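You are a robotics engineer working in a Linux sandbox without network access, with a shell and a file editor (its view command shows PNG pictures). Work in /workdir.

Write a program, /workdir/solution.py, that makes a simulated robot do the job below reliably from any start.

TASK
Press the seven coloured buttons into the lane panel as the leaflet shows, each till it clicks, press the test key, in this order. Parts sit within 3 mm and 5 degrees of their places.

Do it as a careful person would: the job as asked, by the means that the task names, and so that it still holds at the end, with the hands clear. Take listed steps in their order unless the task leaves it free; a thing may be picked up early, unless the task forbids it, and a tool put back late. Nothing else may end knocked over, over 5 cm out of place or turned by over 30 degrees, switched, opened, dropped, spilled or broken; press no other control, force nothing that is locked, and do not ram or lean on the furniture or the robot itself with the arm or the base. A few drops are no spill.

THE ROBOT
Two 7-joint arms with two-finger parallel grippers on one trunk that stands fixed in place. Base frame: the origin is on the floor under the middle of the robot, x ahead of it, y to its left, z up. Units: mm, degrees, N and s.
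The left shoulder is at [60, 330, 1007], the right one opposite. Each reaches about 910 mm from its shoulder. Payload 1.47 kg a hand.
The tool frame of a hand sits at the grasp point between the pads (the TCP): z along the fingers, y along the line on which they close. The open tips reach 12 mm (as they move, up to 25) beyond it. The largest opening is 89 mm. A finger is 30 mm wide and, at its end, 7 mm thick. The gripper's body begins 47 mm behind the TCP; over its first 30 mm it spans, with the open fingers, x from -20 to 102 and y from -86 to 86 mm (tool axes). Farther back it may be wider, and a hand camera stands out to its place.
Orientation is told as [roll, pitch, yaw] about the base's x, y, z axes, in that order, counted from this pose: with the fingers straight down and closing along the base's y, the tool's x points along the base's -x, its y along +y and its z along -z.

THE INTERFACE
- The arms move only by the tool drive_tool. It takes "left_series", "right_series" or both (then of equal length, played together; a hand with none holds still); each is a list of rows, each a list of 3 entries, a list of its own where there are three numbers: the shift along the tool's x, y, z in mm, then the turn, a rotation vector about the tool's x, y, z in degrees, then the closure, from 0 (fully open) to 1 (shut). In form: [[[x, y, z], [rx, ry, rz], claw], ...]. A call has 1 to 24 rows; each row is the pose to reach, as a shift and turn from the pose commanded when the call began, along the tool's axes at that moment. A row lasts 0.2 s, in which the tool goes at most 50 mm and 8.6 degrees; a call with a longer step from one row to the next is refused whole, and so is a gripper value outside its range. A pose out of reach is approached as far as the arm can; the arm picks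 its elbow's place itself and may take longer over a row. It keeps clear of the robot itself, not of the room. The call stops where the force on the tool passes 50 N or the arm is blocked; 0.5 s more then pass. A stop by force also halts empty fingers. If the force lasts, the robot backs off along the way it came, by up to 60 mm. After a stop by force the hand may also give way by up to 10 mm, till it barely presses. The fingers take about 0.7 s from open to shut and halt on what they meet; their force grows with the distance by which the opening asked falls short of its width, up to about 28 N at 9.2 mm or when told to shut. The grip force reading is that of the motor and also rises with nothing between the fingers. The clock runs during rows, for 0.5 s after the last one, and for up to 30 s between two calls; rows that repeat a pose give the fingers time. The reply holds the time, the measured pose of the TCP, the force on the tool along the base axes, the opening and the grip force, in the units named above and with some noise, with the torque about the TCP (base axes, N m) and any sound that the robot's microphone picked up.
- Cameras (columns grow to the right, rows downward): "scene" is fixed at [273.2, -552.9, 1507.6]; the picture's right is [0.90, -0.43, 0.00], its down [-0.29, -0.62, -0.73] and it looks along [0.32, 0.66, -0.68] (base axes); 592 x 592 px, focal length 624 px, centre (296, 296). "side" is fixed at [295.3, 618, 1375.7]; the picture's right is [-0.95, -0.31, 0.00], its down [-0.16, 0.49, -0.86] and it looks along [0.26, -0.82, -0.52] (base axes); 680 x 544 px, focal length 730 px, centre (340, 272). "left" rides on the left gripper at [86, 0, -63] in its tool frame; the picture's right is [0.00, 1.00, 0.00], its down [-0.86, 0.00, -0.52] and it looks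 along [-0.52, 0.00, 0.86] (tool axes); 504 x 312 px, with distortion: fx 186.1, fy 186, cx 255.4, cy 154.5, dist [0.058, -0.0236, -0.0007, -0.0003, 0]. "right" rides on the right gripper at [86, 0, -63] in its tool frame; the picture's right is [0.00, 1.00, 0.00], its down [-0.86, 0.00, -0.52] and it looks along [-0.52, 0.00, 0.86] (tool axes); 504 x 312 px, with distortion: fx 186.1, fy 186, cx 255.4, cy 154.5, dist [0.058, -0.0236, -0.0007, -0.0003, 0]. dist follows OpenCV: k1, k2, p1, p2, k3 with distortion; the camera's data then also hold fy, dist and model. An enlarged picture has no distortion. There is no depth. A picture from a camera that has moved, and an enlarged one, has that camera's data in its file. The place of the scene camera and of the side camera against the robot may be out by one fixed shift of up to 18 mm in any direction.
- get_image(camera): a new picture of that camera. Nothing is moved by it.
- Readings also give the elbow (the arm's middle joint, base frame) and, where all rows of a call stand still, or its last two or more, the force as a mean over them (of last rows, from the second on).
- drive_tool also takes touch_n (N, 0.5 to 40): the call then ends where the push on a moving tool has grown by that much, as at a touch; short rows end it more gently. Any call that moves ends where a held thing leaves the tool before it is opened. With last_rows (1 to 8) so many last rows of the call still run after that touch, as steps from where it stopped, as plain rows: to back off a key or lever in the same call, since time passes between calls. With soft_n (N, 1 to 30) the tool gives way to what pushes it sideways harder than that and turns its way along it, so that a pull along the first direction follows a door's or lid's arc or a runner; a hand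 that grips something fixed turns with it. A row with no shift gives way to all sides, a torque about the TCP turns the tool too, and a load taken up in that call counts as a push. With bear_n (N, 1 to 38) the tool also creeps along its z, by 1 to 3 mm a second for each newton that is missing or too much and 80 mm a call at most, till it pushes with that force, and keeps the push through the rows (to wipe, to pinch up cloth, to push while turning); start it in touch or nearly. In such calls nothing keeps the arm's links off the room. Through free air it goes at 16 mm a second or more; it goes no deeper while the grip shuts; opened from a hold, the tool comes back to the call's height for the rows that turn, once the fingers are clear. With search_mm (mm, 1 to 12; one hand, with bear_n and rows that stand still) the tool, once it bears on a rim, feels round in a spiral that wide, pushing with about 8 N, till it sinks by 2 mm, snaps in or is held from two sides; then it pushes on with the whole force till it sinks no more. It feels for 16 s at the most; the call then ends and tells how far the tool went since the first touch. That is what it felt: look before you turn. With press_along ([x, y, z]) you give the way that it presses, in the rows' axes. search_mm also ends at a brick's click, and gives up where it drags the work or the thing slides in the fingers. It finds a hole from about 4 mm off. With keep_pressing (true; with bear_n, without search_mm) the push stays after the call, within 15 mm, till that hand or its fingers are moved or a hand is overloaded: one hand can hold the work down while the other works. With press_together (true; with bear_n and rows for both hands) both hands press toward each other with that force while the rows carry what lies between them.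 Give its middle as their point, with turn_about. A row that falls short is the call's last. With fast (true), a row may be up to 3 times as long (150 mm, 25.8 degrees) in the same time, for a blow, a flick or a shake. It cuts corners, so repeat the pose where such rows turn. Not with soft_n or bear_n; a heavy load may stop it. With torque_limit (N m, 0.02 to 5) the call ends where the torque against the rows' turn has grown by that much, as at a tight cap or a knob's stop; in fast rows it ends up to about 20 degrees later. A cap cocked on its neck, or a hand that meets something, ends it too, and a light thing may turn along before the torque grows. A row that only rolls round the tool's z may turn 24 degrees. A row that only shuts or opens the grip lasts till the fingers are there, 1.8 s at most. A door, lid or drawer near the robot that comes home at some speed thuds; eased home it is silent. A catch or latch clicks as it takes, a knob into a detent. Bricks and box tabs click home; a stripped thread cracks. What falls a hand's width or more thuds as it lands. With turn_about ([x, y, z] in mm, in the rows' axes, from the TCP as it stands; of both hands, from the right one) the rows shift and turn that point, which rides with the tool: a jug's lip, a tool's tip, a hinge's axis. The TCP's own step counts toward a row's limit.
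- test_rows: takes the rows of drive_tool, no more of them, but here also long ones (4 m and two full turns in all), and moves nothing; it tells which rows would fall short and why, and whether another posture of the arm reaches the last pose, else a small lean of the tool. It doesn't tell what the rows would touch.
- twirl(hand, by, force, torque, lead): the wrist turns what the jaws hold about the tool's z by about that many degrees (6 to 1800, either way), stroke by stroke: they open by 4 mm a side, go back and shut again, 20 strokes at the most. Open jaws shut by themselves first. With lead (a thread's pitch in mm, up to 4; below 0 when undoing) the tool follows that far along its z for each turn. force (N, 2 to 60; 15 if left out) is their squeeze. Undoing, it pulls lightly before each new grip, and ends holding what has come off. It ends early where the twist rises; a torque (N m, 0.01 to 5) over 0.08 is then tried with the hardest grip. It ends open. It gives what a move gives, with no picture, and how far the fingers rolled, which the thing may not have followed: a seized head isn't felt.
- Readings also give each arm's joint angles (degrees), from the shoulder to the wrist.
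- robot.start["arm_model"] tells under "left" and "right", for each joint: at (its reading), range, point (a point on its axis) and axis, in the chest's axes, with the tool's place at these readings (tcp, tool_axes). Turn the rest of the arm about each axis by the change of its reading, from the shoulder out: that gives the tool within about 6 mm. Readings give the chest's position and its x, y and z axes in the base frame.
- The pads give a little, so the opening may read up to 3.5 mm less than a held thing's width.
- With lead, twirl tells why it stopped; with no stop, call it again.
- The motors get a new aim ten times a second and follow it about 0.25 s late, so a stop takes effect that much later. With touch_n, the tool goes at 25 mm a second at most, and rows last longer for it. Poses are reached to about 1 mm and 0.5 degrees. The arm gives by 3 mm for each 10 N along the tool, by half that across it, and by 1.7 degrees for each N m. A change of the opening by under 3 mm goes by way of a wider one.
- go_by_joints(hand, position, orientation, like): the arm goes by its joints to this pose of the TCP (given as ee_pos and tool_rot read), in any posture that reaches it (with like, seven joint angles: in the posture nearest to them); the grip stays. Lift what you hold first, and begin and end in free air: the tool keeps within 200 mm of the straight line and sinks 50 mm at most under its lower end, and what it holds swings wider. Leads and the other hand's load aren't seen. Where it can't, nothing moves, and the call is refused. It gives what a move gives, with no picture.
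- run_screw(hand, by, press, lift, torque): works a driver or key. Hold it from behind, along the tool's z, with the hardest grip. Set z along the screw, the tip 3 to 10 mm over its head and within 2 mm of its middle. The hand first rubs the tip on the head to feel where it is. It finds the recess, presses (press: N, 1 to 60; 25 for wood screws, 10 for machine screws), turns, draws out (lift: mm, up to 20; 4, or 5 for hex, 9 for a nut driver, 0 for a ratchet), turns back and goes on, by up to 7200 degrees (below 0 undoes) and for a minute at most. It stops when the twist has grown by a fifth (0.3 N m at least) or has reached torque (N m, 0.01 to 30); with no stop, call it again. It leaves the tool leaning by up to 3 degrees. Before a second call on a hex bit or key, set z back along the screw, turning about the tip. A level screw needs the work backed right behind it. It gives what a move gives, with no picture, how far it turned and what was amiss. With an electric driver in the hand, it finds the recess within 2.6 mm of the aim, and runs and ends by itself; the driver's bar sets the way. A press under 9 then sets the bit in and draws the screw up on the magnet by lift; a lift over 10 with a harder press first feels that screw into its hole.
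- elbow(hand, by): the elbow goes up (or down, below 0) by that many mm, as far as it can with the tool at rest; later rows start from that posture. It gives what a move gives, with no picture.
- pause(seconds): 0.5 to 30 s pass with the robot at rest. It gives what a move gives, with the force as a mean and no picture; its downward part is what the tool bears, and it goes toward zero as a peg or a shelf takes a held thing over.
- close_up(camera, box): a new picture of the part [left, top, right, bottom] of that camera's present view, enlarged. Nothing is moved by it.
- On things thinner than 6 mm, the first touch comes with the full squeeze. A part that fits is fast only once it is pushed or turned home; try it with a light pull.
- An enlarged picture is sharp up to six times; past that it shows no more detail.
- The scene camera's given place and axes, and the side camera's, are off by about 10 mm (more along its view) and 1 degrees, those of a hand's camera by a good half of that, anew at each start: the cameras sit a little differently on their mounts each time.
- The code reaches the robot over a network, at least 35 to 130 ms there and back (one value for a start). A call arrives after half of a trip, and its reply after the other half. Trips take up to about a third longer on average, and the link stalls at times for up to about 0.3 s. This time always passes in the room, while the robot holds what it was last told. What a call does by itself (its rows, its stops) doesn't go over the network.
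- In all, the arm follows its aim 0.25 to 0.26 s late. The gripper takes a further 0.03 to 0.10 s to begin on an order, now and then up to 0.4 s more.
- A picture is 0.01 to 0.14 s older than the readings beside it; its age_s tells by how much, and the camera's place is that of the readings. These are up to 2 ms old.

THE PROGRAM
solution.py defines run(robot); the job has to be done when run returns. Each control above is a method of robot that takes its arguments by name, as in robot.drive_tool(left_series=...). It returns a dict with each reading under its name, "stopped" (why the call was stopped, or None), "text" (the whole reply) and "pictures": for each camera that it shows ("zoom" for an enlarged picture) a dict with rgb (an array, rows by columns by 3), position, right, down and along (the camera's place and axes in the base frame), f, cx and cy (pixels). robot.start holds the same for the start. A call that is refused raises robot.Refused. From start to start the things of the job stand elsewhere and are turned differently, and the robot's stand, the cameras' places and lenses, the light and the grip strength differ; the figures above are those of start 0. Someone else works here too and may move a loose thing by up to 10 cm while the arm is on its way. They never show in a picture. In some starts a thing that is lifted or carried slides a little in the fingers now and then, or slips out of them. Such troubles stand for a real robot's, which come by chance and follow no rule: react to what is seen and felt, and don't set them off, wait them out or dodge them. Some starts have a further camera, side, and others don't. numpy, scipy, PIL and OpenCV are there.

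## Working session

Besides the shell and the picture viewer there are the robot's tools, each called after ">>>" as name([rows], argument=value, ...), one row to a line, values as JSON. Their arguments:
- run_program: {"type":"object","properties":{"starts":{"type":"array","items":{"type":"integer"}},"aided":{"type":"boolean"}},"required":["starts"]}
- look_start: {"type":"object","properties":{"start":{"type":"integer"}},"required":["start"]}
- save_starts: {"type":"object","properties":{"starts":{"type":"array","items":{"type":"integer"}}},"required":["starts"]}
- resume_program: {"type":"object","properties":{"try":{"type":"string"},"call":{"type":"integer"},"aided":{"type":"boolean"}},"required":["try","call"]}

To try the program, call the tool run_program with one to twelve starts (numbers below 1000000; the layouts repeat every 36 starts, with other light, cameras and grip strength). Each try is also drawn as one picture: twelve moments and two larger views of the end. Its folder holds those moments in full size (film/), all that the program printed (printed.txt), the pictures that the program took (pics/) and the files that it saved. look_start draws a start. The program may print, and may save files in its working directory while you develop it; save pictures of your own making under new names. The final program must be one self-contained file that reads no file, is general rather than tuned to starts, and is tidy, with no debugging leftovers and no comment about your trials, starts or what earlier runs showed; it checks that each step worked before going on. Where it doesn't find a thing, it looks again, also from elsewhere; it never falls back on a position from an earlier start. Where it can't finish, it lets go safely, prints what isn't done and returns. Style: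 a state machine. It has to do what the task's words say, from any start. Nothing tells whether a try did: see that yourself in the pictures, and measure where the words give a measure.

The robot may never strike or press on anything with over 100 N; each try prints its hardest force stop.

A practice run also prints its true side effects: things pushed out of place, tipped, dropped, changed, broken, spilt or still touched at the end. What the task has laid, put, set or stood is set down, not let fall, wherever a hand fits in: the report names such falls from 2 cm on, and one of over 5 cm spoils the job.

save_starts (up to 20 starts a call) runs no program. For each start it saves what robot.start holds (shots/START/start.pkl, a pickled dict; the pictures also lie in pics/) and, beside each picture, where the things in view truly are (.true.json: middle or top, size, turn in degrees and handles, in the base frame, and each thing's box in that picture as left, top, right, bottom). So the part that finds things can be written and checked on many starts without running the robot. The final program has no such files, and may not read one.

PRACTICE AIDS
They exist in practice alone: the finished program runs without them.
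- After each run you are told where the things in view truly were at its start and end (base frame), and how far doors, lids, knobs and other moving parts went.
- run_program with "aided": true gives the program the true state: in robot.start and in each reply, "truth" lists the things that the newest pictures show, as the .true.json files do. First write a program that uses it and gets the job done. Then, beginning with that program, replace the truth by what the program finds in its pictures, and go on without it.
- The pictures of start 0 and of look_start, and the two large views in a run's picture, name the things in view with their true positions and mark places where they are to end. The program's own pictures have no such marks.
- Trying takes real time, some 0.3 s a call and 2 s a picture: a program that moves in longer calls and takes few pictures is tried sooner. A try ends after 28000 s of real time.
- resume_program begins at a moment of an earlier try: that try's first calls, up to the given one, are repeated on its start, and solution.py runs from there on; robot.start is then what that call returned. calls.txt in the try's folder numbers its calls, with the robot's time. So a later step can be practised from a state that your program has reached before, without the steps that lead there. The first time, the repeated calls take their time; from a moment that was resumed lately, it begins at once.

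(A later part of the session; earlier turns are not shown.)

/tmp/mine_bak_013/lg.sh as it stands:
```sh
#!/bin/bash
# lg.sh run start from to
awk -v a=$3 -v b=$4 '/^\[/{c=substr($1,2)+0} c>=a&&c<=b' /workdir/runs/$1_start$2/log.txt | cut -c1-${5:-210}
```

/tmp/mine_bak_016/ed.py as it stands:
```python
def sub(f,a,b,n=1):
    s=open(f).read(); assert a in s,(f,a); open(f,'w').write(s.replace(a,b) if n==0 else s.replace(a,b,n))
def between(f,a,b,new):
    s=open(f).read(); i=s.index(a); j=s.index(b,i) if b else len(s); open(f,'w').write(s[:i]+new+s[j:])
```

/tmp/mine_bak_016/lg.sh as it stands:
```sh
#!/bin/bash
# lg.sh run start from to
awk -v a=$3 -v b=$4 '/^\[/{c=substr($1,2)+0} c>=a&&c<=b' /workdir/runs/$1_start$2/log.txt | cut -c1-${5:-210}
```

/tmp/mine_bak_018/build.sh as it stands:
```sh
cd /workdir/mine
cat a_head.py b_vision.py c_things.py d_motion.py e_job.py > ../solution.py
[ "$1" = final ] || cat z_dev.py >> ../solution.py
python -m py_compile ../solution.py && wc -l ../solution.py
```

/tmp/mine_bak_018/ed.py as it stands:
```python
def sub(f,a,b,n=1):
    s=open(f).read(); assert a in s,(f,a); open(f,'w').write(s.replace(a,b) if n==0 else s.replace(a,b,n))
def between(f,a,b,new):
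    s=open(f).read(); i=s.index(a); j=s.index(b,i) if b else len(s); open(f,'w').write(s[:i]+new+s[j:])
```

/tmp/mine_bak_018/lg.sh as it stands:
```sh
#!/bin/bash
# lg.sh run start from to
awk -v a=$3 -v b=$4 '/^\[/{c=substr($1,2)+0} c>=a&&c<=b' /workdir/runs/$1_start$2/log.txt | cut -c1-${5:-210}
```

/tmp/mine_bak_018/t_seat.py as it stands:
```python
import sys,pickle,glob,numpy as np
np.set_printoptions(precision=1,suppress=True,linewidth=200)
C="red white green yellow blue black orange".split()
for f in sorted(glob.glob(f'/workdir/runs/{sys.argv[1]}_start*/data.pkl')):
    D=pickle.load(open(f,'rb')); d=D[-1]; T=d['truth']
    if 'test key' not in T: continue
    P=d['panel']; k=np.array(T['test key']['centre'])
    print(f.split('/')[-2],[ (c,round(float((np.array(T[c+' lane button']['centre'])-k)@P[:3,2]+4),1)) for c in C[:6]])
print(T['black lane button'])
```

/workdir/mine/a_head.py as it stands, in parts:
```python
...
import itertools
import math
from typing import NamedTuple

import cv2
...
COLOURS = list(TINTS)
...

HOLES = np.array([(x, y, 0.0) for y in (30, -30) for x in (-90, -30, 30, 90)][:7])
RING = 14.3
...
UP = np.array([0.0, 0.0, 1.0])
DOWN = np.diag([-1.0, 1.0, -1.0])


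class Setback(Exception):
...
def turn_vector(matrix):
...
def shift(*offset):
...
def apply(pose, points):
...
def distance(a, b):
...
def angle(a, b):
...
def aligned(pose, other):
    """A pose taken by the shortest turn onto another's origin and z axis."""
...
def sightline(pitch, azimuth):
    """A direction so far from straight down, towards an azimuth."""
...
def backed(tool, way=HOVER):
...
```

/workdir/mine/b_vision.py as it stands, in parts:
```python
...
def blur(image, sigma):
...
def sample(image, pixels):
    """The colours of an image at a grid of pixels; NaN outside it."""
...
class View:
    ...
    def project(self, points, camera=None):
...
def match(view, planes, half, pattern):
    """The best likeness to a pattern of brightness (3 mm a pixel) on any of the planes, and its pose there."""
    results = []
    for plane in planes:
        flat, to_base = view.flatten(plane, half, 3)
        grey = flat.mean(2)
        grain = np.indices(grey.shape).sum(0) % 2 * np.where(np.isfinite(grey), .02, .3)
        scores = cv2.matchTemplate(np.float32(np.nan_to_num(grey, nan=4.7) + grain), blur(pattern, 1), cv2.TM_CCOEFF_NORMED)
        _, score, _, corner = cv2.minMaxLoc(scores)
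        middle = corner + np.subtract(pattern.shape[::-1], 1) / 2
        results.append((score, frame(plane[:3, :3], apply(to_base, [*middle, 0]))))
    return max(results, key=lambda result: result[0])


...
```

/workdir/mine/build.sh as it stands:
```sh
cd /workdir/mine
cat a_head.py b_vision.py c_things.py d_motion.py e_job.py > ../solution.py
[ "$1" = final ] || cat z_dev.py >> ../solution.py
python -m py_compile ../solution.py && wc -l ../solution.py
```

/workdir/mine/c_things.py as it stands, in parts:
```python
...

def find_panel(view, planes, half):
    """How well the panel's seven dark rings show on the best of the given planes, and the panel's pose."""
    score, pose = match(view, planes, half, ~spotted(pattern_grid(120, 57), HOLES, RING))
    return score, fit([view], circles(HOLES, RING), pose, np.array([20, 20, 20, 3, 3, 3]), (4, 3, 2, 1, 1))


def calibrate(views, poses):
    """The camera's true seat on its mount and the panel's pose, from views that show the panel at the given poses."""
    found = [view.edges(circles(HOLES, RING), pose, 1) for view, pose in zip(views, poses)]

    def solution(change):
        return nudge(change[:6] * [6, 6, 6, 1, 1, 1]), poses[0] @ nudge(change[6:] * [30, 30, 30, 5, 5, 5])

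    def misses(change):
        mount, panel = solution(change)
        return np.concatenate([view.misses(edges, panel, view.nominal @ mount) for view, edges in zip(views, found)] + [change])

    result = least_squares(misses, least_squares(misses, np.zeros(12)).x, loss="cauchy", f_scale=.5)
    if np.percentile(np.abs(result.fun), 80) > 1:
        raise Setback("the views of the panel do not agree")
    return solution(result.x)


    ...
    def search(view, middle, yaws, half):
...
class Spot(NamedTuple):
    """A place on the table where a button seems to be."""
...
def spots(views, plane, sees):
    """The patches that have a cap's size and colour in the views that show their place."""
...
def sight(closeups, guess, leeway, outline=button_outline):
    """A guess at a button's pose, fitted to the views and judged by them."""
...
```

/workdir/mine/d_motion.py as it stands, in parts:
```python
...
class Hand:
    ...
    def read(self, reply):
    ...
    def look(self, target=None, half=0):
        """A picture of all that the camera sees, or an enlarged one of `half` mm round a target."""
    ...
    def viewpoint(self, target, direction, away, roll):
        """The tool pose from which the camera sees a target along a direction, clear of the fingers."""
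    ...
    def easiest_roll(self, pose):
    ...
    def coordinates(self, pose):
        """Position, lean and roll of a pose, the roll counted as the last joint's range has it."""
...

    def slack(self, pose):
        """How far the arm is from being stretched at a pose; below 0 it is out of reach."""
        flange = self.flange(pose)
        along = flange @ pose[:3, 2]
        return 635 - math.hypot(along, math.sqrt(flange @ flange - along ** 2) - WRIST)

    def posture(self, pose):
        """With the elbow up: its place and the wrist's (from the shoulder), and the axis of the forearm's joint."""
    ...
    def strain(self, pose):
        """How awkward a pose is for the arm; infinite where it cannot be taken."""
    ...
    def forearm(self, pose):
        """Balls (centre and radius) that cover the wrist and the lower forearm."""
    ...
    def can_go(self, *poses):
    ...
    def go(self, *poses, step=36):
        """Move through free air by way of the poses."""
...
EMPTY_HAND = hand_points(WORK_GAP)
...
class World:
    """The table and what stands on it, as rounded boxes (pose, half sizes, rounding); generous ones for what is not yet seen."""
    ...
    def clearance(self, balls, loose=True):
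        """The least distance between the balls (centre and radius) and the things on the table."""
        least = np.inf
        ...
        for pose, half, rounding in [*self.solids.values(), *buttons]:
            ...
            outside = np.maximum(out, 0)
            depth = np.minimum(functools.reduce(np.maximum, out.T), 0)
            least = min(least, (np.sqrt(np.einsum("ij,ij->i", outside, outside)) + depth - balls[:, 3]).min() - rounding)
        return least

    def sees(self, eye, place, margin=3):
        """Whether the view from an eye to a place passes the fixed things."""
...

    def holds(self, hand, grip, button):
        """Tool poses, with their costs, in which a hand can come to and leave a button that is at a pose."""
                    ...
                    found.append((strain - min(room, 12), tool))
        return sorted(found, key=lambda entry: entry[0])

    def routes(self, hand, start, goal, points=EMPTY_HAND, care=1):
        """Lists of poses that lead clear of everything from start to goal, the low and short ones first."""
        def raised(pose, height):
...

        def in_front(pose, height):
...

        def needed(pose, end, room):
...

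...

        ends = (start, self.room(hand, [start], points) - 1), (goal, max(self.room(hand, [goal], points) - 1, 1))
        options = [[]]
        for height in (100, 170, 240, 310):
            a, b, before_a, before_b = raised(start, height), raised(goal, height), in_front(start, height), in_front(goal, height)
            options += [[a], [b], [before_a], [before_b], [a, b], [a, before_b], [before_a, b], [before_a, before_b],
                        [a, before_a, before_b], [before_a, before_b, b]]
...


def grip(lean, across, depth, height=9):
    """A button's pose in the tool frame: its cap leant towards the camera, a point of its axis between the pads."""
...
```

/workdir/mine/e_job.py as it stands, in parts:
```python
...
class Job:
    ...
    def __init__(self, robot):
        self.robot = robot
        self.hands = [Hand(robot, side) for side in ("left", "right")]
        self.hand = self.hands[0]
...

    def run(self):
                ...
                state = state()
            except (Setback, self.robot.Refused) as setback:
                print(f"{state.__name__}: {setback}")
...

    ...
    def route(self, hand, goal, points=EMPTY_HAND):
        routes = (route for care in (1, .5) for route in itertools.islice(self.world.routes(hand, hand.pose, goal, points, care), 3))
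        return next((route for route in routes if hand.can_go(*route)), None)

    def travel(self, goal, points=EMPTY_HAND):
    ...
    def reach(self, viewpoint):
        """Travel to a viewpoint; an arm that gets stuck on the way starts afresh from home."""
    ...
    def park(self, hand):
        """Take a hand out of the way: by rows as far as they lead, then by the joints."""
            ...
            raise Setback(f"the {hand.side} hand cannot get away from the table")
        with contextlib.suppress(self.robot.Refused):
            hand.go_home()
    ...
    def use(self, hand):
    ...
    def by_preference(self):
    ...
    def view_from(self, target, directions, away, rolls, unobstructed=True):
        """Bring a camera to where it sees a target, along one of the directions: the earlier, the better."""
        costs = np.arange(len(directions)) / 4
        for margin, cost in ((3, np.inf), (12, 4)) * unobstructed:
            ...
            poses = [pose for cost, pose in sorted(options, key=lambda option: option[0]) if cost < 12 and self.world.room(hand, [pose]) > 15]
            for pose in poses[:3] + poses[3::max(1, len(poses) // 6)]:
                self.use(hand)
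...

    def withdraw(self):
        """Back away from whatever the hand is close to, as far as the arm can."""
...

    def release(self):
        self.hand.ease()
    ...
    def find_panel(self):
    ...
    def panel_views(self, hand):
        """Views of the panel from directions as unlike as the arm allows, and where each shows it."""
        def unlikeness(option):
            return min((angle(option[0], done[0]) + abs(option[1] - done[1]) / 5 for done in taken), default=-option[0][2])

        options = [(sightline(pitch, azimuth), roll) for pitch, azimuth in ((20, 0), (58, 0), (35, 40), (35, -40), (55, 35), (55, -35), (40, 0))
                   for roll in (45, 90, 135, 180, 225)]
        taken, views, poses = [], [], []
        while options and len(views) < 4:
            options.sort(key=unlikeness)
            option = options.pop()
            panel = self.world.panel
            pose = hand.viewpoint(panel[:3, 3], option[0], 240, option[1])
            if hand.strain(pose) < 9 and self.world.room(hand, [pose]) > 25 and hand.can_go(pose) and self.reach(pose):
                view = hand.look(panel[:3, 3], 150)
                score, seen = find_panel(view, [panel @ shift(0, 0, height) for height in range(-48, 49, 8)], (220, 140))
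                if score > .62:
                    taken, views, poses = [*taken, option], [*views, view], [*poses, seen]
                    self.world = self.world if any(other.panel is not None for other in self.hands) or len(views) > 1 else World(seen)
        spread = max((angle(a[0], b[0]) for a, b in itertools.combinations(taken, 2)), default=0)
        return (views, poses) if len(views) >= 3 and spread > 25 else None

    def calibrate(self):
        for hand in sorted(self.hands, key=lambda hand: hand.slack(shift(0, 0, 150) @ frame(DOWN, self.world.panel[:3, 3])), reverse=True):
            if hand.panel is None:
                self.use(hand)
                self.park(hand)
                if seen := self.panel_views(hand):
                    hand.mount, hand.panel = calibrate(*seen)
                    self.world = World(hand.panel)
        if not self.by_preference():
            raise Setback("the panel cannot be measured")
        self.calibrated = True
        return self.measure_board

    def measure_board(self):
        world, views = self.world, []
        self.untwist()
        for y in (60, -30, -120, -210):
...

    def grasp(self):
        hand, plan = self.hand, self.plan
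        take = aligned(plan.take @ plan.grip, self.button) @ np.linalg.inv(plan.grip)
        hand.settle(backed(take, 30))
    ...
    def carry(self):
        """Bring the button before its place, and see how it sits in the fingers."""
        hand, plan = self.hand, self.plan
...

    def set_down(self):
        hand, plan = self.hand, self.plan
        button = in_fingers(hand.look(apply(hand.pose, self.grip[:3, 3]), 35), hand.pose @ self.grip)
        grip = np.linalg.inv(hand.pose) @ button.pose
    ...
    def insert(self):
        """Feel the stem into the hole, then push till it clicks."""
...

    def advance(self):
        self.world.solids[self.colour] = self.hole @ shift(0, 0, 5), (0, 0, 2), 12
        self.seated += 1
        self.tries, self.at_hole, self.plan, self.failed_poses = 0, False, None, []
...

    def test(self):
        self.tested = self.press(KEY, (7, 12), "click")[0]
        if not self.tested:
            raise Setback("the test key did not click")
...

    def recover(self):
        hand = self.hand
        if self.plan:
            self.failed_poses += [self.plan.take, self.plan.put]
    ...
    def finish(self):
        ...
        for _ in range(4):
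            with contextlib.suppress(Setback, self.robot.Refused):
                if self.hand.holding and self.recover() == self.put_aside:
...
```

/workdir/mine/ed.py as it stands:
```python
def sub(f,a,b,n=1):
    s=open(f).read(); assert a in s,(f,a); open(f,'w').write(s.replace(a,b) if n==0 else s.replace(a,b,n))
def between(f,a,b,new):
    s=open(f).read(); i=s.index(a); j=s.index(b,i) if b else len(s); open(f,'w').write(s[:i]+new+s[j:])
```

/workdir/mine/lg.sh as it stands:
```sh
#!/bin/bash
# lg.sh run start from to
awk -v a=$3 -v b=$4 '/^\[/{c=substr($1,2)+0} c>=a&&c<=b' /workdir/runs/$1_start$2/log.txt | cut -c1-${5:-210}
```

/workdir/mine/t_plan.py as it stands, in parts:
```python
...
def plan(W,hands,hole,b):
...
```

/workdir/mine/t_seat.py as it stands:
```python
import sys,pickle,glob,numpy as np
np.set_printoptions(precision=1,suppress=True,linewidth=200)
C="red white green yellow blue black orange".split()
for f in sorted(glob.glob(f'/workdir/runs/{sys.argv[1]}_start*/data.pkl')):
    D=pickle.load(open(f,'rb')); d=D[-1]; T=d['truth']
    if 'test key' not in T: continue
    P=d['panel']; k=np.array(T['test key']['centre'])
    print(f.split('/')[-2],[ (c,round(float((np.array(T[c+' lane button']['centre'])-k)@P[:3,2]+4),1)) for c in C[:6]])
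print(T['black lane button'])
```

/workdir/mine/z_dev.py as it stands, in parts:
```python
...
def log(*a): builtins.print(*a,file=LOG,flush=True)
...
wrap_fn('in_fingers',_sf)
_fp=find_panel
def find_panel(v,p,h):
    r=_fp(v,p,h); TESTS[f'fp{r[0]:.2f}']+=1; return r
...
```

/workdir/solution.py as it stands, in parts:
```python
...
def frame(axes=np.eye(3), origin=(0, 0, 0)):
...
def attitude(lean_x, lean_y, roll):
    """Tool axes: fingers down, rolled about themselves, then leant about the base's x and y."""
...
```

```bash
cd /workdir/mine; python sm.py 019 1200; python t_seat.py 019 | head -12; grep -hE 'feel (24|18|30|12)' /workdir/runs/019_*/log.txt | cut -c1-150
```

```text
== 019_start130 END 801.7 calls 532 real 844 cpu 170
   108:grasp: fingers met something at red | 153:grasp: fingers met something at red | 214:carry: there is no way on with red | 222:put_aside | 243:set_down | 283:set_down
== 019_start180 END 489.9 calls 307 real 474 cpu 62
   <29 go_by_joints REFUSED it found no way there; nothing moved> | rim
== 019_start189 END 480.1 calls 311 real 457 cpu 60
   
== 019_start190 END 653.3 calls 413 real 638 cpu 117
   140:carry: there is no way on with white | 148:put_aside | 151:set_down | rim | rim | 335:set_down
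== 019_start192 END 570.9 calls 356 real 566 cpu 91
   169:set_down | rim | rim | rim | rim
== 019_start193 END 617.1 calls 401 real 614 cpu 103
   113:set_down | rim | rim | rim | 309:locate: orange is not in sight
== 019_start195 END 489.5 calls 318 real 498 cpu 73
   
== 019_start197 END 490.7 calls 324 real 488 cpu 66
   
== 019_start198 END 487.0 calls 319 real 434 cpu 53
   rim
== 019_start199 END 457.3 calls 316 real 373 cpu 50
   rim
== 019_start200 END 617.0 calls 416 real 594 cpu 90
   <265  r 19 (right hand): the held thing left the tool; the commanded pose is now the measur> | 263:carry: right hand did not get through (stopped in row 19 (ri | 267:check_hole | 327:set_down
== 019_start201 END 564.9 calls 389 real 571 cpu 85
   135:approach: white is no longer where it was | 185:set_down | rim | rim
019_start130 [('red', 0.8), ('white', 0.8), ('green', 0.8), ('yellow', 0.8), ('blue', 0.4), ('black', 0.4)]
019_start180 [('red', 0.3), ('white', 0.4), ('green', 0.5), ('yellow', 0.6), ('blue', 0.1), ('black', 0.2)]
019_start189 [('red', 0.7), ('white', 0.7), ('green', 0.7), ('yellow', 0.8), ('blue', 0.4), ('black', 0.4)]
019_start190 [('red', 0.9), ('white', 0.9), ('green', 0.8), ('yellow', 0.7), ('blue', 0.6), ('black', 0.6)]
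019_start192 [('red', 0.5), ('white', 0.6), ('green', 0.6), ('yellow', 0.6), ('blue', 0.3), ('black', 0.3)]
019_start193 [('red', 1.2), ('white', 1.0), ('green', 0.9), ('yellow', 0.7), ('blue', 0.9), ('black', 0.7)]
019_start195 [('red', 0.7), ('white', 0.7), ('green', 0.7), ('yellow', 0.7), ('blue', 0.4), ('black', 0.4)]
019_start197 [('red', 0.6), ('white', 0.6), ('green', 0.6), ('yellow', 0.5), ('blue', 0.4), ('black', 0.4)]
019_start198 [('red', 1.0), ('white', 0.9), ('green', 0.8), ('yellow', 0.7), ('blue', 0.7), ('black', 0.6)]
019_start199 [('red', 0.7), ('white', 0.7), ('green', 0.7), ('yellow', 0.7), ('blue', 0.4), ('black', 0.4)]
019_start200 [('red', 0.7), ('white', 0.7), ('green', 0.7), ('yellow', 0.7), ('blue', 0.4), ('black', 0.4)]
019_start201 [('red', 0.5), ('white', 0.6), ('green', 0.6), ('yellow', 0.7), ('blue', 0.2), ('black', 0.3)]
```

```bash
cd /workdir/mine; ./lg.sh 019 130 95 290 230 | grep -vE 'spots|board|cpu'; echo; ./lg.sh 019 190 125 160 230 | grep -vE 'spots|board|cpu'; echo; ./lg.sh 019 193 305 345 330 | grep -vE 'board|cpu'
```

```text
[99 118s] locate red right tries 0
     best_sighting red 0.91 [531.7 137.3 758.5] tilt 151 167
   err [ 0.7  0.3 -0.5] tilt 151
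[103 125s] choose red right tries 1
     tests failed {'r the arm would meet the other arm': 1}
   plan right follow 2 cost 19 take [541.9 132.2 787.7  16.   -6.8 167.6] put [340.6 299.3 777.5   9.  -24.7  10.3] grip [-13.9   0.   28.1]
[105 125s] approach red right tries 1
     best_sighting red 0.74 [531.6 137.7 759.1] tilt 152 171
   err [0.6 0.7 0.1] tilt 151
[108 141s] grasp red right tries 1
     feel 5 True rest [ 0.2  2.2 -2.4] F [0.1 2.2 1.2]  
!! grasp: the fingers met something at the red button
[112 148s] recover red right tries 2
[115 153s] survey red right tries 2
[143 178s] locate red right tries 2
     best_sighting None 0.82 [531.9 137.7 759.2] tilt 151 158
   err [0.9 0.7 0.2] tilt 151
[147 185s] choose red right tries 3
     tests failed {'r the arm would meet the other arm': 2}
   plan right follow 2 cost 21 take [541.3 131.1 788.3  14.9  -8.9  -3.5] put [384.  279.  777.5  11.1 -23.9 124.7] grip [13.9  0.  28.1]
[150 185s] approach red right tries 3
     best_sighting red 0.81 [531.9 137.7 759.1] tilt 152 166
   err [0.9 0.7 0.1] tilt 151
[153 207s] grasp red right tries 3
     feel 5 True rest [-0.7 -1.  -4.4] F [-0.4 -1.   0.7]  
!! grasp: the fingers met something at the red button
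[157 214s] recover red right tries 4
[160 219s] survey red right tries 4
[188 245s] locate red right tries 4
     no route right [ 542.  -257.6  946.7   33.8   -0.2   89.9] [ 570. -540. 1060.    0.    0.  120.] rooms 57.1 294.7
     best_sighting None 0.76 [532.8 137.  760.8] tilt 153 155
     tests failed {'r joint 5, 6 at its end ': 6}
   err [1.8 0.  1.8] tilt 151
[201 262s] choose red right tries 5
     tests failed {'r the arm would meet the other arm': 1}
   plan right follow 2 cost 18 take [546.  132.8 788.3  23.6  22.3 282.6] put [442.6 265.3 771.6  48.   -0.   90. ] grip [ 8.1  0.  29.8]
[203 262s] approach red right tries 5
     best_sighting black 0.74 [532.1 137.5 759.3] tilt 151 166
   err [1.1 0.5 0.3] tilt 151
[206 298s] grasp red right tries 5
     feel 5 False rest [0.6 0.1 1. ] F [-0.2  0.   0.1]  
   gap 16.1 grip [ 7.7  0.  30. ]
[214 310s] carry red right tries 5
     no route right [546.7 134.6 820.4  19.4  25.6 281.8] [442.6 265.3 811.6  48.   -0.   90. ] rooms 0.7 32.0
     tests failed {'r joint 7 at its end ': 6}
!! carry: there is no way on with the red button
[220 310s] recover red right tries 6
[222 316s] put_aside red right tries 6
     no route right [547.  135.2 860.7  19.4  25.6 281.8] [407.5 265.4 812.1  47.9  -0.3  90.2] rooms 12.2 61.1
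     no route right [547.  135.2 860.7  19.4  25.6 281.8] [337.4 300.8 812.1  -0.3 -47.9 180.2] rooms 12.2 95.2
     no route right [547.  135.2 860.7  19.4  25.6 281.8] [372.5 265.4 812.1  47.9  -0.3  90.2] rooms 12.2 44.7
     tests failed {'r joint 7 at its end ': 12, 'r the arm would meet the other arm': 6}
[243 330s] set_down red right tries 6
     in_fingers 0.81 [ 8.6 -0.1 31.3] exp [ 7.7 -0.  30. ] true [ 8.6  0.4 30.4] swivel 2.1
     feel 2.5 True rest [ 5.2  0.8 -5. ] F [-0.5 -0.4 -0.6]  
[251 342s] locate red right tries 6
     best_sighting red 0.85 [356.6 285.9 752.6] tilt 90 44
   err [0.6 0.9 0.6] tilt 90
[260 358s] choose red right tries 7
   plan left follow 1 cost -13 take [ 365.7  294.5  772.5  -20.7   21.7 -223.6] put [ 432.7  283.3  770.8   52.   -30.  -240. ] grip [-0.8  0.  23.5]
[265 373s] locate red left tries 7
     best_sighting red 0.83 [356.9 285.8 752.4] tilt 90 44
   err [0.9 0.8 0.4] tilt 90
[269 377s] choose red left tries 8
   plan left follow 1 cost -12 take [ 365.9  294.5  772.4  -20.8   21.6 -224. ] put [ 432.7  283.3  770.8   52.   -30.  -240. ] grip [-0.8  0.  23.5]
[270 377s] approach red left tries 8
     best_sighting red 0.82 [356.7 285.8 752. ] tilt 90 44
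   err [ 0.7  0.8 -0. ] tilt 90
[273 386s] grasp red left tries 8
     feel 5 False rest [-0.5 -0.4  0.4] F [0.1 0.6 0. ]  
   gap 23.9 grip [-0.9  0.  23.7]
[281 399s] carry red left tries 8
[283 403s] set_down red left tries 8
     in_fingers 0.87 [-1.4  0.3 23.5] exp [-0.9 -0.  23.7] true [-2.3  0.5 23.8] swivel 0.6
     feel 2.5 True rest [ 7.2 -0.3 -3.6] F [-0.4 -0.7  0.1]  

[128 179s] choose white right tries 1
     tests failed {'r joint 3 at its end ': 1}
   plan right follow 0 cost 10 take [729.2 -65.8 790.   20.8 -12.  300. ] put [602.6 129.6 876.2 -26.  -45.4 116.9] grip [12.7  0.  29.2]
[130 179s] approach white right tries 1
     best_sighting white 0.61 [729.3 -65.7 758.5] tilt 0 0
   err [-0.7 -0.7  0.5] tilt 0
[133 194s] grasp white right tries 1
     feel 5 False rest [-0.3 -0.4 -0.1] F [-0.2 -0.  -0.4]  
   gap 23.7 grip [12.8  0.  29. ]
[140 206s] carry white right tries 1
     no route right [721.2 -79.6 827.8  21.2 -12.4 299.8] [569.9 129.6 899.2 -26.  -45.4 116.9] rooms 14.0 17.2
     tests failed {'r joint 7 at its end ': 6}
!! carry: there is no way on with the white button
[146 206s] recover white right tries 2
[148 212s] put_aside white right tries 2
[151 222s] set_down white right tries 2
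     in_fingers 0.78 [11.2 -0.  28.5] exp [12.8  0.  29. ] true [11.6 -0.2 29.5] swivel 2.3
     feel 2.5 True rest [-3.1  0.1 -7.7] F [-0.8  0.1 -0.4]  
[159 235s] locate white right tries 2
     best_sighting white 0.8 [421.2  47.8 758.2] tilt 0 0
   err [-0.8 -1.2  0.2] tilt 0

[309 480s] advance black right tries 1
[309 480s] locate orange right tries 0
     best_sighting None 0.2 [398.3 -62.4 746.9] tilt 91 59
     best_sighting black 0.3 [624.4  36.2 763.6] tilt 3 66
     best_sighting None 0.18 [560.3  50.6 756.8] tilt 125 91
     best_sighting white 0.33 [856.5  -2.  751.8] tilt 90 176
!! locate: the orange button is not in sight
[328 511s] recover orange right tries 2
[330 517s] survey orange right tries 2
   spots [('orange', 0.57, [406, -79]), ('black', 0.31, [297, 307]), ('black', 0.2, [292, 179]), ('black', 0.19, [292, 262]), ('black', 0.16, [521, -47]), ('black', 0.13, [571, -44]), ('black', 0.12, [570, 361]), ('black', 0.12, [291, -128]), ('blue', 0.11, [291, -153]), ('black', 0.1, [521, 8]), ('black', 0.09, [569, 146])]
```

```bash
cd /workdir/mine; cat > /tmp/e2.py <<'E'
import sys; sys.path.insert(0,'/workdir/mine')
from ed import *
m='/workdir/mine/d_motion.py'; j='/workdir/mine/e_job.py'
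sub(m,'''    def slack(self, pose):''','''    def unwound(self, pose, twist):
        """A pose rolled back to within so many degrees of the roll that suits the arm best."""
        *place, lean_x, lean_y, roll = self.coordinates(pose)
        easiest = self.easiest_roll(pose)
        return frame(attitude(lean_x, lean_y, np.clip(roll, easiest - twist, easiest + twist)), place)

    def slack(self, pose):''')
sub(m,'''    def routes(self, hand, start, goal, points=EMPTY_HAND, care=1):''','''    def routes(self, hand, start, goal, points=EMPTY_HAND, care=1, twist=180):''')
sub(m,'''            a, b, before_a, before_b = raised(start, height), raised(goal, height), in_front(start, height), in_front(goal, height)
''','''            a, b, before_a, before_b = (hand.unwound(via(pose, height), twist) for via in (raised, in_front) for pose in (start, goal))
''')
sub(j,'''        routes = (route for care in (1, .5) for route in itertools.islice(self.world.routes(hand, hand.pose, goal, points, care), 3))
        return next((route for route in routes if hand.can_go(*route)), None)
''','''        """A way to a pose that the arm can take; if need be with the wrist rolled back on the way, or with less to spare."""
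        for care, twist in ((1, 180), (1, 115), (.5, 180), (.5, 115)):
            for route in itertools.islice(self.world.routes(hand, hand.pose, goal, points, care, twist), 3):
                if hand.can_go(*route):
                    return route
        return None
''')
E
python /tmp/e2.py; sh build.sh final; cd /workdir; python -m pyflakes solution.py 2>&1 | head; awk 'length>140{n++} length>130{m++} length>120{k++} END{print n,m,k,NR}' solution.py; for n in $(grep -oE '^[A-Z_]+(, [A-Z_]+)* =' solution.py | tr -d '=,' ); do c=$(grep -cw $n solution.py); [ $c -lt 2 ] && echo unused $n; done; for n in $(grep -oE 'def [a-z_]+' solution.py | cut -c5- | sort -u); do c=$(grep -cw $n solution.py); [ $c -lt 2 ] && echo unused $n; done; which black ruff yapf autopep8
```

```text
1352 ../solution.py
python3.13: No module named pyflakes
6 18 41 1352which: no black in (/usr/local/sbin:/usr/local/bin:/usr/sbin:/usr/bin:/sbin:/bin)
which: no ruff in (/usr/local/sbin:/usr/local/bin:/usr/sbin:/usr/bin:/sbin:/bin)
which: no yapf in (/usr/local/sbin:/usr/local/bin:/usr/sbin:/usr/bin:/sbin:/bin)
which: no autopep8 in (/usr/local/sbin:/usr/local/bin:/usr/sbin:/usr/bin:/sbin:/bin)
```

```bash
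cd /workdir/mine; for f in a_head b_vision c_things d_motion e_job; do awk -v f=$f 'length>120{print f":"NR": "$0}' $f.py; done
```

```text
a_head:41: STATIONS = ((-110, 100, 0), (-90, -30, 0), (130, -130, 35), (-20, -160, 0), (130, -270, 35), (-20, -290, 0), (-20, -400, 0))
b_vision:53:         return np.log(sample(blur(self.image, sigma) if sigma > 1.5 else self.image, self.project(apply(to_base, grid)))), to_base
b_vision:119:         scores = cv2.matchTemplate(np.float32(np.nan_to_num(grey, nan=4.7) + grain), blur(pattern, 1), cv2.TM_CCOEFF_NORMED)
c_things:20:         return np.concatenate([view.misses(edges, panel, view.nominal @ mount) for view, edges in zip(views, found)] + [change])
c_things:37:     score, pose, view = max((search(view, top, range(-90, 90, 10), (260, 260)) for view in views), key=lambda found: found[0])
c_things:77:     return np.nan_to_num(np.exp(-(hue / .13 ** 2 + (shade / [.2 if name == "white" else .4 for name in COLOURS]) ** 2) / 2))
c_things:152:     bands = np.array([(5, 17, 78), (9, 16, 63), (11.6, 13, 0), (11.6, 9, 0), (11.6, 5, 0), (10, 0, -90), (8, -5, 0), (8, -12, 0), (4, -18, -90)])
c_things:167:         self.sharp = np.float32(np.dstack([(slopes ** 2).real.sum(2), (slopes ** 2).imag.sum(2), (np.abs(slopes) ** 2).sum(2)]))
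c_things:180:         """For each shift and colour, how many points of the cap show it less those of the stem that do; and the cap's count."""
c_things:182:         pixels = np.clip(self.view.project(apply(pose, points)) + shifts[:, None], 0, np.subtract(self.likes.shape[1::-1], 1)).astype(int)
c_things:237:     guesses = [*closeup.guesses(plumb, spot.colour), *sorted(closeup.guesses(leaning, spot.colour), key=lambda guess: -guess[0])[:5]]
c_things:242:     """The held button's pose: it may have slid or swivelled between the pads, which a view from its end does not show."""
d_motion:132:         self.read(self.robot.go_by_joints(hand=self.side, position=self.home[:3, 3].tolist(), orientation=orientation.tolist(), like=POSTURE))
d_motion:216:     """The table and what stands on it, as rounded boxes (pose, half sizes, rounding); generous ones for what is not yet seen."""
d_motion:246:             least = min(least, (np.sqrt(np.einsum("ij,ij->i", outside, outside)) + depth - balls[:, 3]).min() - rounding)
d_motion:256:         balls = np.vstack([np.c_[apply(pose, points[:, :3]), points[:, 3]] for pose in poses] + list(map(hand.forearm, poses)))
d_motion:258:         return min(4 * height.min(), self.clearance(balls[height < 290], True)) if 0 < height.min() < 290 else height.min()
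d_motion:282:             return min(12 * care, max(room * care, 1) + care * np.linalg.norm(way * [.08, .08, .015]), room + np.linalg.norm(way) / 3)
d_motion:285:             return hand.slack(pose) > -5 / care and self.room(hand, [pose], points) >= min(needed(pose, *end) for end in ends)
d_motion:290:             a, b, before_a, before_b = (hand.unwound(via(pose, height), twist) for via in (raised, in_front) for pose in (start, goal))
d_motion:308:                   for lean in (0, 12, 24, 36, 48, 60, 66, 78, 90, 102, 114, 126) for side in (1, -1)[:1 + bool(lean)] for across in (0, 7, -7)]
e_job:40:         """A way to a pose that the arm can take; if need be with the wrist rolled back on the way, or with less to spare."""
e_job:97:             costs += [0 if self.world.sees(target - away * direction, target, margin) else cost for direction in directions]
e_job:101:             poses = [pose for cost, pose in sorted(options, key=lambda option: option[0]) if cost < 12 and self.world.room(hand, [pose]) > 15]
e_job:112:             ways = [pose for pose in (backed(hand.pose), shift(0, 0, HOVER) @ hand.pose) if world.room(hand, [pose]) > min(room - 1, 0)]
e_job:127:         """Press on a point of the panel with the shut fingertips; whether the sound came, and how far short of it they stayed."""
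e_job:154:                 score, panel = max((find_panel(view, [shift(*view.eye) @ plane for plane in planes], (450, 350)) for view in views),
e_job:164:             return min((angle(option[0], done[0]) + abs(option[1] - done[1]) / 5 for done in taken), default=-option[0][2])
e_job:166:         options = [(sightline(pitch, azimuth), roll) for pitch, azimuth in ((20, 0), (58, 0), (35, 40), (35, -40), (55, 35), (55, -35), (40, 0))
e_job:176:                 score, seen = find_panel(view, [panel @ shift(0, 0, height) for height in range(-48, 49, 8)], (220, 140))
e_job:179:                     self.world = self.world if any(other.panel is not None for other in self.hands) or len(views) > 1 else World(seen)
e_job:184:         for hand in sorted(self.hands, key=lambda hand: hand.slack(shift(0, 0, 150) @ frame(DOWN, self.world.panel[:3, 3])), reverse=True):
e_job:200:             if any(self.view_from(apply(world.site, [230, y, 110]), [sightline(62, 0)], 420, [roll], False) for roll in (15, 45, 90)):
e_job:216:             if self.view_from(apply(world.site, [x, y, 0]), directions, 335, (160 if pitch else 90,), unobstructed=False):
e_job:231:         self.spots = [spot for spot in self.spots if np.linalg.norm((spot.place - place)[:2]) > 18] + [Spot(1, place, colour)] * bool(colour)
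e_job:239:         return spot.strength * weight / (1 + sum(np.linalg.norm(spot.place - place) < 18 for place in self.looked_in_vain))
e_job:247:             directions = [sightline(pitch, azimuth + 45 * self.surveys) for pitch in (35, 20) for azimuth in range(-90, 270, 45)]
e_job:263:         return max(shift(0, 0, LIFT) @ take, backed(take), key=lambda pose: min(self.world.room(hand, [pose]), hand.slack(pose), 2))
e_job:277:         return 10 * sum(distance(pose, failed) < 15 and np.linalg.norm(turn_vector(pose[:3, :3].T @ failed[:3, :3])) < 40
e_job:342:         put = min(aligned(plan.put @ grip, target) @ np.linalg.inv(grip), plan.put, key=lambda pose: self.world.room(hand, [pose]) < 1)
e_job:389:         sightings = [sight([closeup], self.hole @ shift(0, 0, height), (.7, .7, 2, 3, 3, 0), head_outline) for height in range(0, 17, 4)]
```

```bash
cd /workdir/mine; cat > /tmp/e3.py <<'E'
import sys; sys.path.insert(0,'/workdir/mine')
from ed import *
a,b,c,m,j=('/workdir/mine/'+n+'.py' for n in 'a_head b_vision c_things d_motion e_job'.split())
between(a,'HOLES = np','UP = np','''# The things: middles of the holes, radius of their dark rings, top of the test key, half sizes of board and holder,
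# the holder's pockets, and a button's profile (radius, height).
HOLES = np.array([(x, y, 0.0) for y in (30, -30) for x in (-90, -30, 30, 90)][:7])
RING = 14.3
KEY = np.array([90.0, -30.0, 9.0])
PANEL_LEAN, PANEL_HEIGHT = 55, 93.3
BOARD_LEAN, BOARD = 63, (148, 210, 3)
HOLDER = (100, 52, 12)
POCKETS = np.array([(x, y, 0.0) for x in (-75, -25, 25, 75) for y in (-26, 26)])
PROFILE = np.array([(0, -18), (6.5, -18), (8, -16), (8, -.01), (12, 0), (12, 3), (11.6, 3.01), (11.6, 14.5),
                    (8.5, 16.3), (4.4, 17.5), (0, 18)])

# The robot: lengths of its links, reach of the fingertips, mm that it gives to a newton, and an easy posture.
UPPER_ARM, FOREARM, WRIST, HAND = 298, 351, 76, 247
TIP = 25.0
GIVE = .25
FULL_GAP, WORK_GAP = 89.0, 34.0
POSTURE = [0, 15, 0, 85, 0, 85, -85]

# The work: distances kept, how well a sighting and a spot must be borne out, tries to a button, and the places
# (site frame) and pitches at which the table is looked over.
HOVER, LIFT = 40, 35
SURE, LIKELY = .55, .2
PATIENCE = 24
STATIONS = ((-110, 100, 0), (-90, -30, 0), (130, -130, 35), (-20, -160, 0), (130, -270, 35), (-20, -290, 0),
            (-20, -400, 0))

''')
sub(b,'''        return np.log(sample(blur(self.image, sigma) if sigma > 1.5 else self.image, self.project(apply(to_base, grid)))), to_base''',
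'''        image = blur(self.image, sigma) if sigma > 1.5 else self.image
        return np.log(sample(image, self.project(apply(to_base, grid)))), to_base''')
sub(b,'''        scores = cv2.matchTemplate(np.float32(np.nan_to_num(grey, nan=4.7) + grain), blur(pattern, 1), cv2.TM_CCOEFF_NORMED)
''','''        filled = np.float32(np.nan_to_num(grey, nan=4.7) + grain)
        scores = cv2.matchTemplate(filled, blur(pattern, 1), cv2.TM_CCOEFF_NORMED)
''')
sub(c,'''        return np.concatenate([view.misses(edges, panel, view.nominal @ mount) for view, edges in zip(views, found)] + [change])''',
'''        in_views = [view.misses(edges, panel, view.nominal @ mount) for view, edges in zip(views, found)]
        return np.concatenate([*in_views, change])''')
sub(c,'''    score, pose, view = max((search(view, top, range(-90, 90, 10), (260, 260)) for view in views), key=lambda found: found[0])''',
'''    score, pose, view = max((search(view, top, range(-90, 90, 10), (260, 260)) for view in views), key=FIRST)''')
sub(c,'''    return np.nan_to_num(np.exp(-(hue / .13 ** 2 + (shade / [.2 if name == "white" else .4 for name in COLOURS]) ** 2) / 2))''',
'''    leeway = [.2 if name == "white" else .4 for name in COLOURS]
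    return np.nan_to_num(np.exp(-(hue / .13 ** 2 + (shade / leeway) ** 2) / 2))''')
sub(c,'''(11.6, 5, 0), (10, 0, -90), (8, -5, 0)''','''(11.6, 5, 0), (10, 0, -90),
                      (8, -5, 0)''')
sub(c,'''        self.sharp = np.float32(np.dstack([(slopes ** 2).real.sum(2), (slopes ** 2).imag.sum(2), (np.abs(slopes) ** 2).sum(2)]))''',
'''        squares = slopes ** 2
        self.sharp = np.float32(np.dstack([squares.real.sum(2), squares.imag.sum(2), np.abs(squares).sum(2)]))''')
sub(c,'''"""For each shift and colour, how many points of the cap show it less those of the stem that do; and the cap's count."""''',
'''"""For each shift and colour, the cap's points that show it less the stem's that do; and the cap's count."""''')
sub(c,'''        pixels = np.clip(self.view.project(apply(pose, points)) + shifts[:, None], 0, np.subtract(self.likes.shape[1::-1], 1)).astype(int)''',
'''        last = np.subtract(self.likes.shape[1::-1], 1)
        pixels = np.clip(self.view.project(apply(pose, points)) + shifts[:, None], 0, last).astype(int)''')
sub(c,'''    guesses = [*closeup.guesses(plumb, spot.colour), *sorted(closeup.guesses(leaning, spot.colour), key=lambda guess: -guess[0])[:5]]''',
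'''    best_leaning = sorted(closeup.guesses(leaning, spot.colour), key=FIRST, reverse=True)[:5]
    guesses = [*closeup.guesses(plumb, spot.colour), *best_leaning]''')
sub(c,'''it may have slid or swivelled between the pads, which a view from its end does not show."""''','''it may have slid or swivelled in the pads, which a view from its end cannot show."""''')
sub(a,'''import math
''','''import math
import operator
''')
sub(a,'''DOWN = np.diag([-1.0, 1.0, -1.0])
''','''DOWN = np.diag([-1.0, 1.0, -1.0])
FIRST = operator.itemgetter(0)
''')
sub(b,'key=lambda result: result[0]','key=FIRST')
sub(m,'key=lambda entry: entry[0]','key=FIRST',0)
sub(m,'''        self.read(self.robot.go_by_joints(hand=self.side, position=self.home[:3, 3].tolist(), orientation=orientation.tolist(), like=POSTURE))''',
'''        self.read(self.robot.go_by_joints(hand=self.side, position=self.home[:3, 3].tolist(),
                                          orientation=orientation.tolist(), like=POSTURE))''')
sub(m,'''"""The table and what stands on it, as rounded boxes (pose, half sizes, rounding); generous ones for what is not yet seen."""''',
'''"""What stands on the table, as rounded boxes (pose, half sizes, rounding); generous ones for what is not seen."""''')
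sub(m,'''            depth = np.minimum(functools.reduce(np.maximum, out.T), 0)
            least = min(least, (np.sqrt(np.einsum("ij,ij->i", outside, outside)) + depth - balls[:, 3]).min() - rounding)''',
'''            away = np.sqrt(np.einsum("ij,ij->i", outside, outside)) + np.minimum(functools.reduce(np.maximum, out.T), 0)
            least = min(least, (away - balls[:, 3]).min() - rounding)''')
between(m,'''        balls = np.vstack([np.c_[apply(pose, points''','''    def holds(self''','''        balls = np.vstack([part for pose in poses
                           for part in (np.c_[apply(pose, points[:, :3]), points[:, 3]], hand.forearm(pose))])
        height = balls[:, 2] - balls[:, 3] - self.table
        if not 0 < height.min() < 290:
            return height.min()
        return min(4 * height.min(), self.clearance(balls[height < 290]))

''')
between(m,'''            return min(12 * care, max(room''','''        ends = (start''','''            wanted = max(room * care, 1) + care * np.linalg.norm(way * [.08, .08, .015])
            return min(12 * care, wanted, room + np.linalg.norm(way) / 3)

        def clear(pose):
            if hand.slack(pose) <= -5 / care:
                return False
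            return self.room(hand, [pose], points) >= min(needed(pose, *end) for end in ends)

''')
sub(m,'''hand.unwound(via(pose, height), twist) for via in (raised, in_front) for pose in (start, goal))''','''hand.unwound(via(pose, height), twist)
                                        for via in (raised, in_front) for pose in (start, goal))''')
sub(m,'''114, 126) for side in (1, -1)[:1 + bool(lean)] for across''','''114, 126)
                  for side in (1, -1)[:1 + bool(lean)] for across''')
sub(j,'''"""A way to a pose that the arm can take; if need be with the wrist rolled back on the way, or with less to spare."""''',
'''"""A way to a pose that the arm can take; if need be with the wrist rolled back, or with less to spare."""''')
between(j,'''        costs = np.arange(len(directions))''','''            for pose in poses[:3]''','''        def hindrance(direction):
            eye = target - away * direction
            return 0 if self.world.sees(eye, target, 12) else 4 if self.world.sees(eye, target) else np.inf

        costs = [rank / 4 + (hindrance(direction) if unobstructed else 0) for rank, direction in enumerate(directions)]
        for hand in self.by_preference():
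            options = sorted(((hand.strain(pose := hand.viewpoint(target, direction, away, roll)) + cost, pose)
                              for cost, direction in zip(costs, directions) for roll in rolls), key=FIRST)
            poses = [pose for cost, pose in options if cost < 12 and self.world.room(hand, [pose]) > 15]
''')
between(j,'''    def withdraw(self):''','''    def release(self)''','''    def ways_out(self, hand, pose, rise):
        """The poses back along the fingers and straight up from a pose, the one with more to spare first."""
        ways = shift(0, 0, rise) @ pose, backed(pose)
        return sorted(ways, key=lambda way: min(self.world.room(hand, [way]), hand.slack(way), 2), reverse=True)

    def withdraw(self):
        """Back away from whatever the hand is close to, as far as the arm can."""
        hand = self.hand
        room = self.world.room(hand, [hand.pose])
        for pose in self.ways_out(hand, hand.pose, HOVER, True) if room < 30 else ():
            if self.world.room(hand, [pose]) > min(room - 1, 0):
                with contextlib.suppress(Setback):
                    hand.go(pose, step=15)
                    return

''')
sub(j,'''    def ways_out(self, hand, pose, rise):
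        """The poses back along the fingers and straight up from a pose, the one with more to spare first."""
        ways = shift(0, 0, rise) @ pose, backed(pose)
        return sorted(ways, key=lambda way: min(self.world.room(hand, [way]), hand.slack(way), 2), reverse=True)
''','''    def freest(self, hand, *poses):
        """The poses in their order, but those that leave the arm too little to spare last."""
        return sorted(poses, key=lambda pose: min(self.world.room(hand, [pose]), hand.slack(pose), 2), reverse=True)
''')
sub(j,'''self.ways_out(hand, hand.pose, HOVER, True) if''','''self.freest(hand, backed(hand.pose), shift(0, 0, HOVER) @ hand.pose) if''')
sub(j,'''        return max(shift(0, 0, LIFT) @ take, backed(take), key=lambda pose: min(self.world.room(hand, [pose]), hand.slack(pose), 2))''',
'''        return self.freest(hand, shift(0, 0, LIFT) @ take, backed(take))[0]''')
sub(j,'''"""Press on a point of the panel with the shut fingertips; whether the sound came, and how far short of it they stayed."""''',
'''"""Press a point of the panel with the shut fingertips: whether the sound came, and how short they stayed."""''')
sub(j,'''                score, panel = max((find_panel(view, [shift(*view.eye) @ plane for plane in planes], (450, 350)) for view in views),
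                                   key=lambda found: found[0])
''','''                score, panel = max((find_panel(view, shift(*view.eye) @ planes, (450, 350)) for view in views), key=FIRST)
''')
between(j,'''        def unlikeness(option):''','''        if not self.by_preference():''','''        def unlikeness(option):
            direction, roll = option
            return min((angle(direction, other) + abs(roll - its) / 5 for other, its in taken), default=-direction[2])

        slants = (20, 0), (58, 0), (35, 40), (35, -40), (55, 35), (55, -35), (40, 0)
        options = [(sightline(*slant), roll) for slant in slants for roll in (45, 90, 135, 180, 225)]
        taken, views, poses = [], [], []
        while options and len(views) < 4:
            options.sort(key=unlikeness)
            direction, roll = options.pop()
            panel = self.world.panel
            pose = hand.viewpoint(panel[:3, 3], direction, 240, roll)
            if hand.strain(pose) < 9 and self.world.room(hand, [pose]) > 25 and hand.can_go(pose) and self.reach(pose):
                view = hand.look(panel[:3, 3], 150)
                score, seen = find_panel(view, [panel @ shift(0, 0, z) for z in range(-48, 49, 8)], (220, 140))
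                if score > .62:
                    if not views and not self.by_preference():
                        self.world = World(seen)
                    taken, views, poses = [*taken, (direction, roll)], [*views, view], [*poses, seen]
        spread = max((angle(a[0], b[0]) for a, b in itertools.combinations(taken, 2)), default=0)
        return (views, poses) if len(views) >= 3 and spread > 25 else None

    def calibrate(self):
        """Measure the panel, and with it how each hand's camera sits; the nearer hand first."""
        above = frame(DOWN, self.world.panel[:3, 3] + 150 * UP)
        for hand in sorted(self.hands, key=lambda hand: hand.slack(above), reverse=True):
            if hand.panel is None:
                self.use(hand)
                self.park(hand)
                if seen := self.panel_views(hand):
                    hand.mount, hand.panel = calibrate(*seen)
                    self.world = World(hand.panel)
''')
sub(j,'''            if any(self.view_from(apply(world.site, [230, y, 110]), [sightline(62, 0)], 420, [roll], False) for roll in (15, 45, 90)):''',
'''            target = apply(world.site, [230, y, 110])
            if any(self.view_from(target, [sightline(62, 0)], 420, [roll], False) for roll in (15, 45, 90)):''')
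sub(j,'''(160 if pitch else 90,), unobstructed=False)''','''[160 if pitch else 90], False)''')
sub(j,'''        self.spots = [spot for spot in self.spots if np.linalg.norm((spot.place - place)[:2]) > 18] + [Spot(1, place, colour)] * bool(colour)
''','''        self.spots = [spot for spot in self.spots if np.linalg.norm((spot.place - place)[:2]) > 18]
        if colour:
            self.spots.append(Spot(1, place, colour))
''')
sub(j,'''        return spot.strength * weight / (1 + sum(np.linalg.norm(spot.place - place) < 18 for place in self.looked_in_vain))''',
'''        looks = sum(np.linalg.norm(spot.place - place) < 18 for place in self.looked_in_vain)
        return spot.strength * weight / (1 + looks)''')
sub(j,'''45 * self.surveys) for pitch in (35, 20) for azimuth''','''45 * self.surveys)
                          for pitch in (35, 20) for azimuth''')
sub(j,'''        return 10 * sum(distance(pose, failed) < 15 and np.linalg.norm(turn_vector(pose[:3, :3].T @ failed[:3, :3])) < 40
                        for pose in poses for failed in self.failed_poses)''',
'''        steps = [np.linalg.inv(pose) @ failed for pose in poses for failed in self.failed_poses if distance(pose, failed) < 15]
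        return 10 * sum(np.linalg.norm(turn_vector(step[:3, :3])) < 40 for step in steps)''')
sub(j,'''        steps = [np.linalg.inv(pose) @ failed for pose in poses for failed in self.failed_poses if distance(pose, failed) < 15]
        return 10 * sum(np.linalg.norm(turn_vector(step[:3, :3])) < 40 for step in steps)''',
'''        near = [(a, b) for a in poses for b in self.failed_poses if distance(a, b) < 15]
        return 10 * sum(np.linalg.norm(turn_vector(a[:3, :3].T @ b[:3, :3])) < 40 for a, b in near)''')
sub(j,'''        put = min(aligned(plan.put @ grip, target) @ np.linalg.inv(grip), plan.put, key=lambda pose: self.world.room(hand, [pose]) < 1)
''','''        corrected = aligned(plan.put @ grip, target) @ np.linalg.inv(grip)
        put = min(corrected, plan.put, key=lambda pose: self.world.room(hand, [pose]) < 1)
''')
sub(j,'''        sightings = [sight([closeup], self.hole @ shift(0, 0, height), (.7, .7, 2, 3, 3, 0), head_outline) for height in range(0, 17, 4)]
        if max(sighting.support for sighting in sightings) < SURE:''',
'''        guesses = [self.hole @ shift(0, 0, height) for height in range(0, 17, 4)]
        if max(sight([closeup], guess, (.7, .7, 2, 3, 3, 0), head_outline).support for guess in guesses) < SURE:''')
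E
python /tmp/e3.py;  for f in a_head b_vision c_things d_motion e_job; do awk -v f=$f 'length>120{print f":"NR": "$0}' $f.py; done; sed -n '/def find_panel/,/def panel_views/p' e_job.py
```

```text
e_job:160:                 score, panel = max((find_panel(view, shift(*view.eye) @ planes, (450, 350)) for view in views), key=FIRST)
    def find_panel(self):
        facing = turn([0, -PANEL_LEAN, 0]) @ turn([0, 0, -90])
        for lean_x, lean_y in ((0, -25), (0, -10), (22, -25), (-22, -25), (0, -40)):
            views = []
            for hand in self.hands:
                pose = frame(attitude(lean_x, lean_y, hand.coordinates(hand.first)[5]), hand.first[:3, 3])
                if hand.can_go(pose):
                    hand.go(pose)
                views.append(hand.look())
            for yaw in (0, 15, -15, 30, -30):
                planes = [frame(turn([0, 0, yaw]) @ facing) @ shift(0, 0, -away) for away in range(180, 641, 12)]
                score, panel = max((find_panel(view, shift(*view.eye) @ planes, (450, 350)) for view in views), key=FIRST)
                if score > .75:
                    self.world = World(panel)
                    return self.calibrate
        raise Setback("the panel is not in sight")

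    def panel_views(self, hand):
```

```bash
cd /workdir/mine; cat > /tmp/e4.py <<'E'
import sys,re; sys.path.insert(0,'/workdir/mine')
from ed import *
a,b,c,m,j,z=('/workdir/mine/'+n+'.py' for n in 'a_head b_vision c_things d_motion e_job z_dev'.split())
sub(c,'def find_panel(view','def panel_in(view')
sub(c,'def calibrate(views','def mount_and_panel(views')
sub(j,'''                score, panel = max((find_panel(view, shift(*view.eye) @ planes, (450, 350)) for view in views), key=FIRST)
''','''                found = [panel_in(view, shift(*view.eye) @ planes, (450, 350)) for view in views]
                score, panel = max(found, key=FIRST)
''')
sub(j,'= find_panel(view,','= panel_in(view,')
sub(j,'= calibrate(*seen)','= mount_and_panel(*seen)')
sub(j,'''    def find_panel(self):
''','''    def find_panel(self):
        """Look for the panel from where the hands stand, leaning them this way and that."""
''')
sub(j,'''    def measure_board(self):
''','''    def measure_board(self):
        """Find where the leaflet's board stands, so that the arms keep clear of it."""
''')
sub(j,'''    def grasp(self):
''','''    def grasp(self):
        """Feel the open fingers down round the button, shut them and lift it."""
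''')
sub(j,'''"""Bring the button before its place, and see how it sits in the fingers."""''','''"""Bring the button before its hole, or over its place on the table."""''')
sub(j,'''    def set_down(self):
''','''    def set_down(self):
        """Lower the button till it meets the table, and let go, to take it again with a better grip."""
''')
sub(j,'''    def advance(self):
''','''    def advance(self):
        """Count the button as seated and as something to keep clear of."""
''')
sub(j,'''    def test(self):
''','''    def test(self):
        """Press the test key till it clicks."""
''')
sub(j,'''    def recover(self):
''','''    def recover(self):
        """Back away after a setback, and take the job up again from what is sure."""
''')
sub(j,'''            except (Setback, self.robot.Refused) as setback:''','''            except self.troubles as setback:''')
sub(j,'''contextlib.suppress(Setback, self.robot.Refused)''','''contextlib.suppress(*self.troubles)''',0)
sub(j,'''        self.robot = robot
''','''        self.troubles = Setback, robot.Refused, ValueError, cv2.error
''')
sub(j,'''        with contextlib.suppress(self.robot.Refused):''','''        with contextlib.suppress(hand.robot.Refused):''')
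sub(z,'''_fp=find_panel
def find_panel(v,p,h):''','''_fp=panel_in
def panel_in(v,p,h):''')
E
python /tmp/e4.py; grep -n 'self.robot' e_job.py; sh build.sh
```

```text
1497 ../solution.py
```

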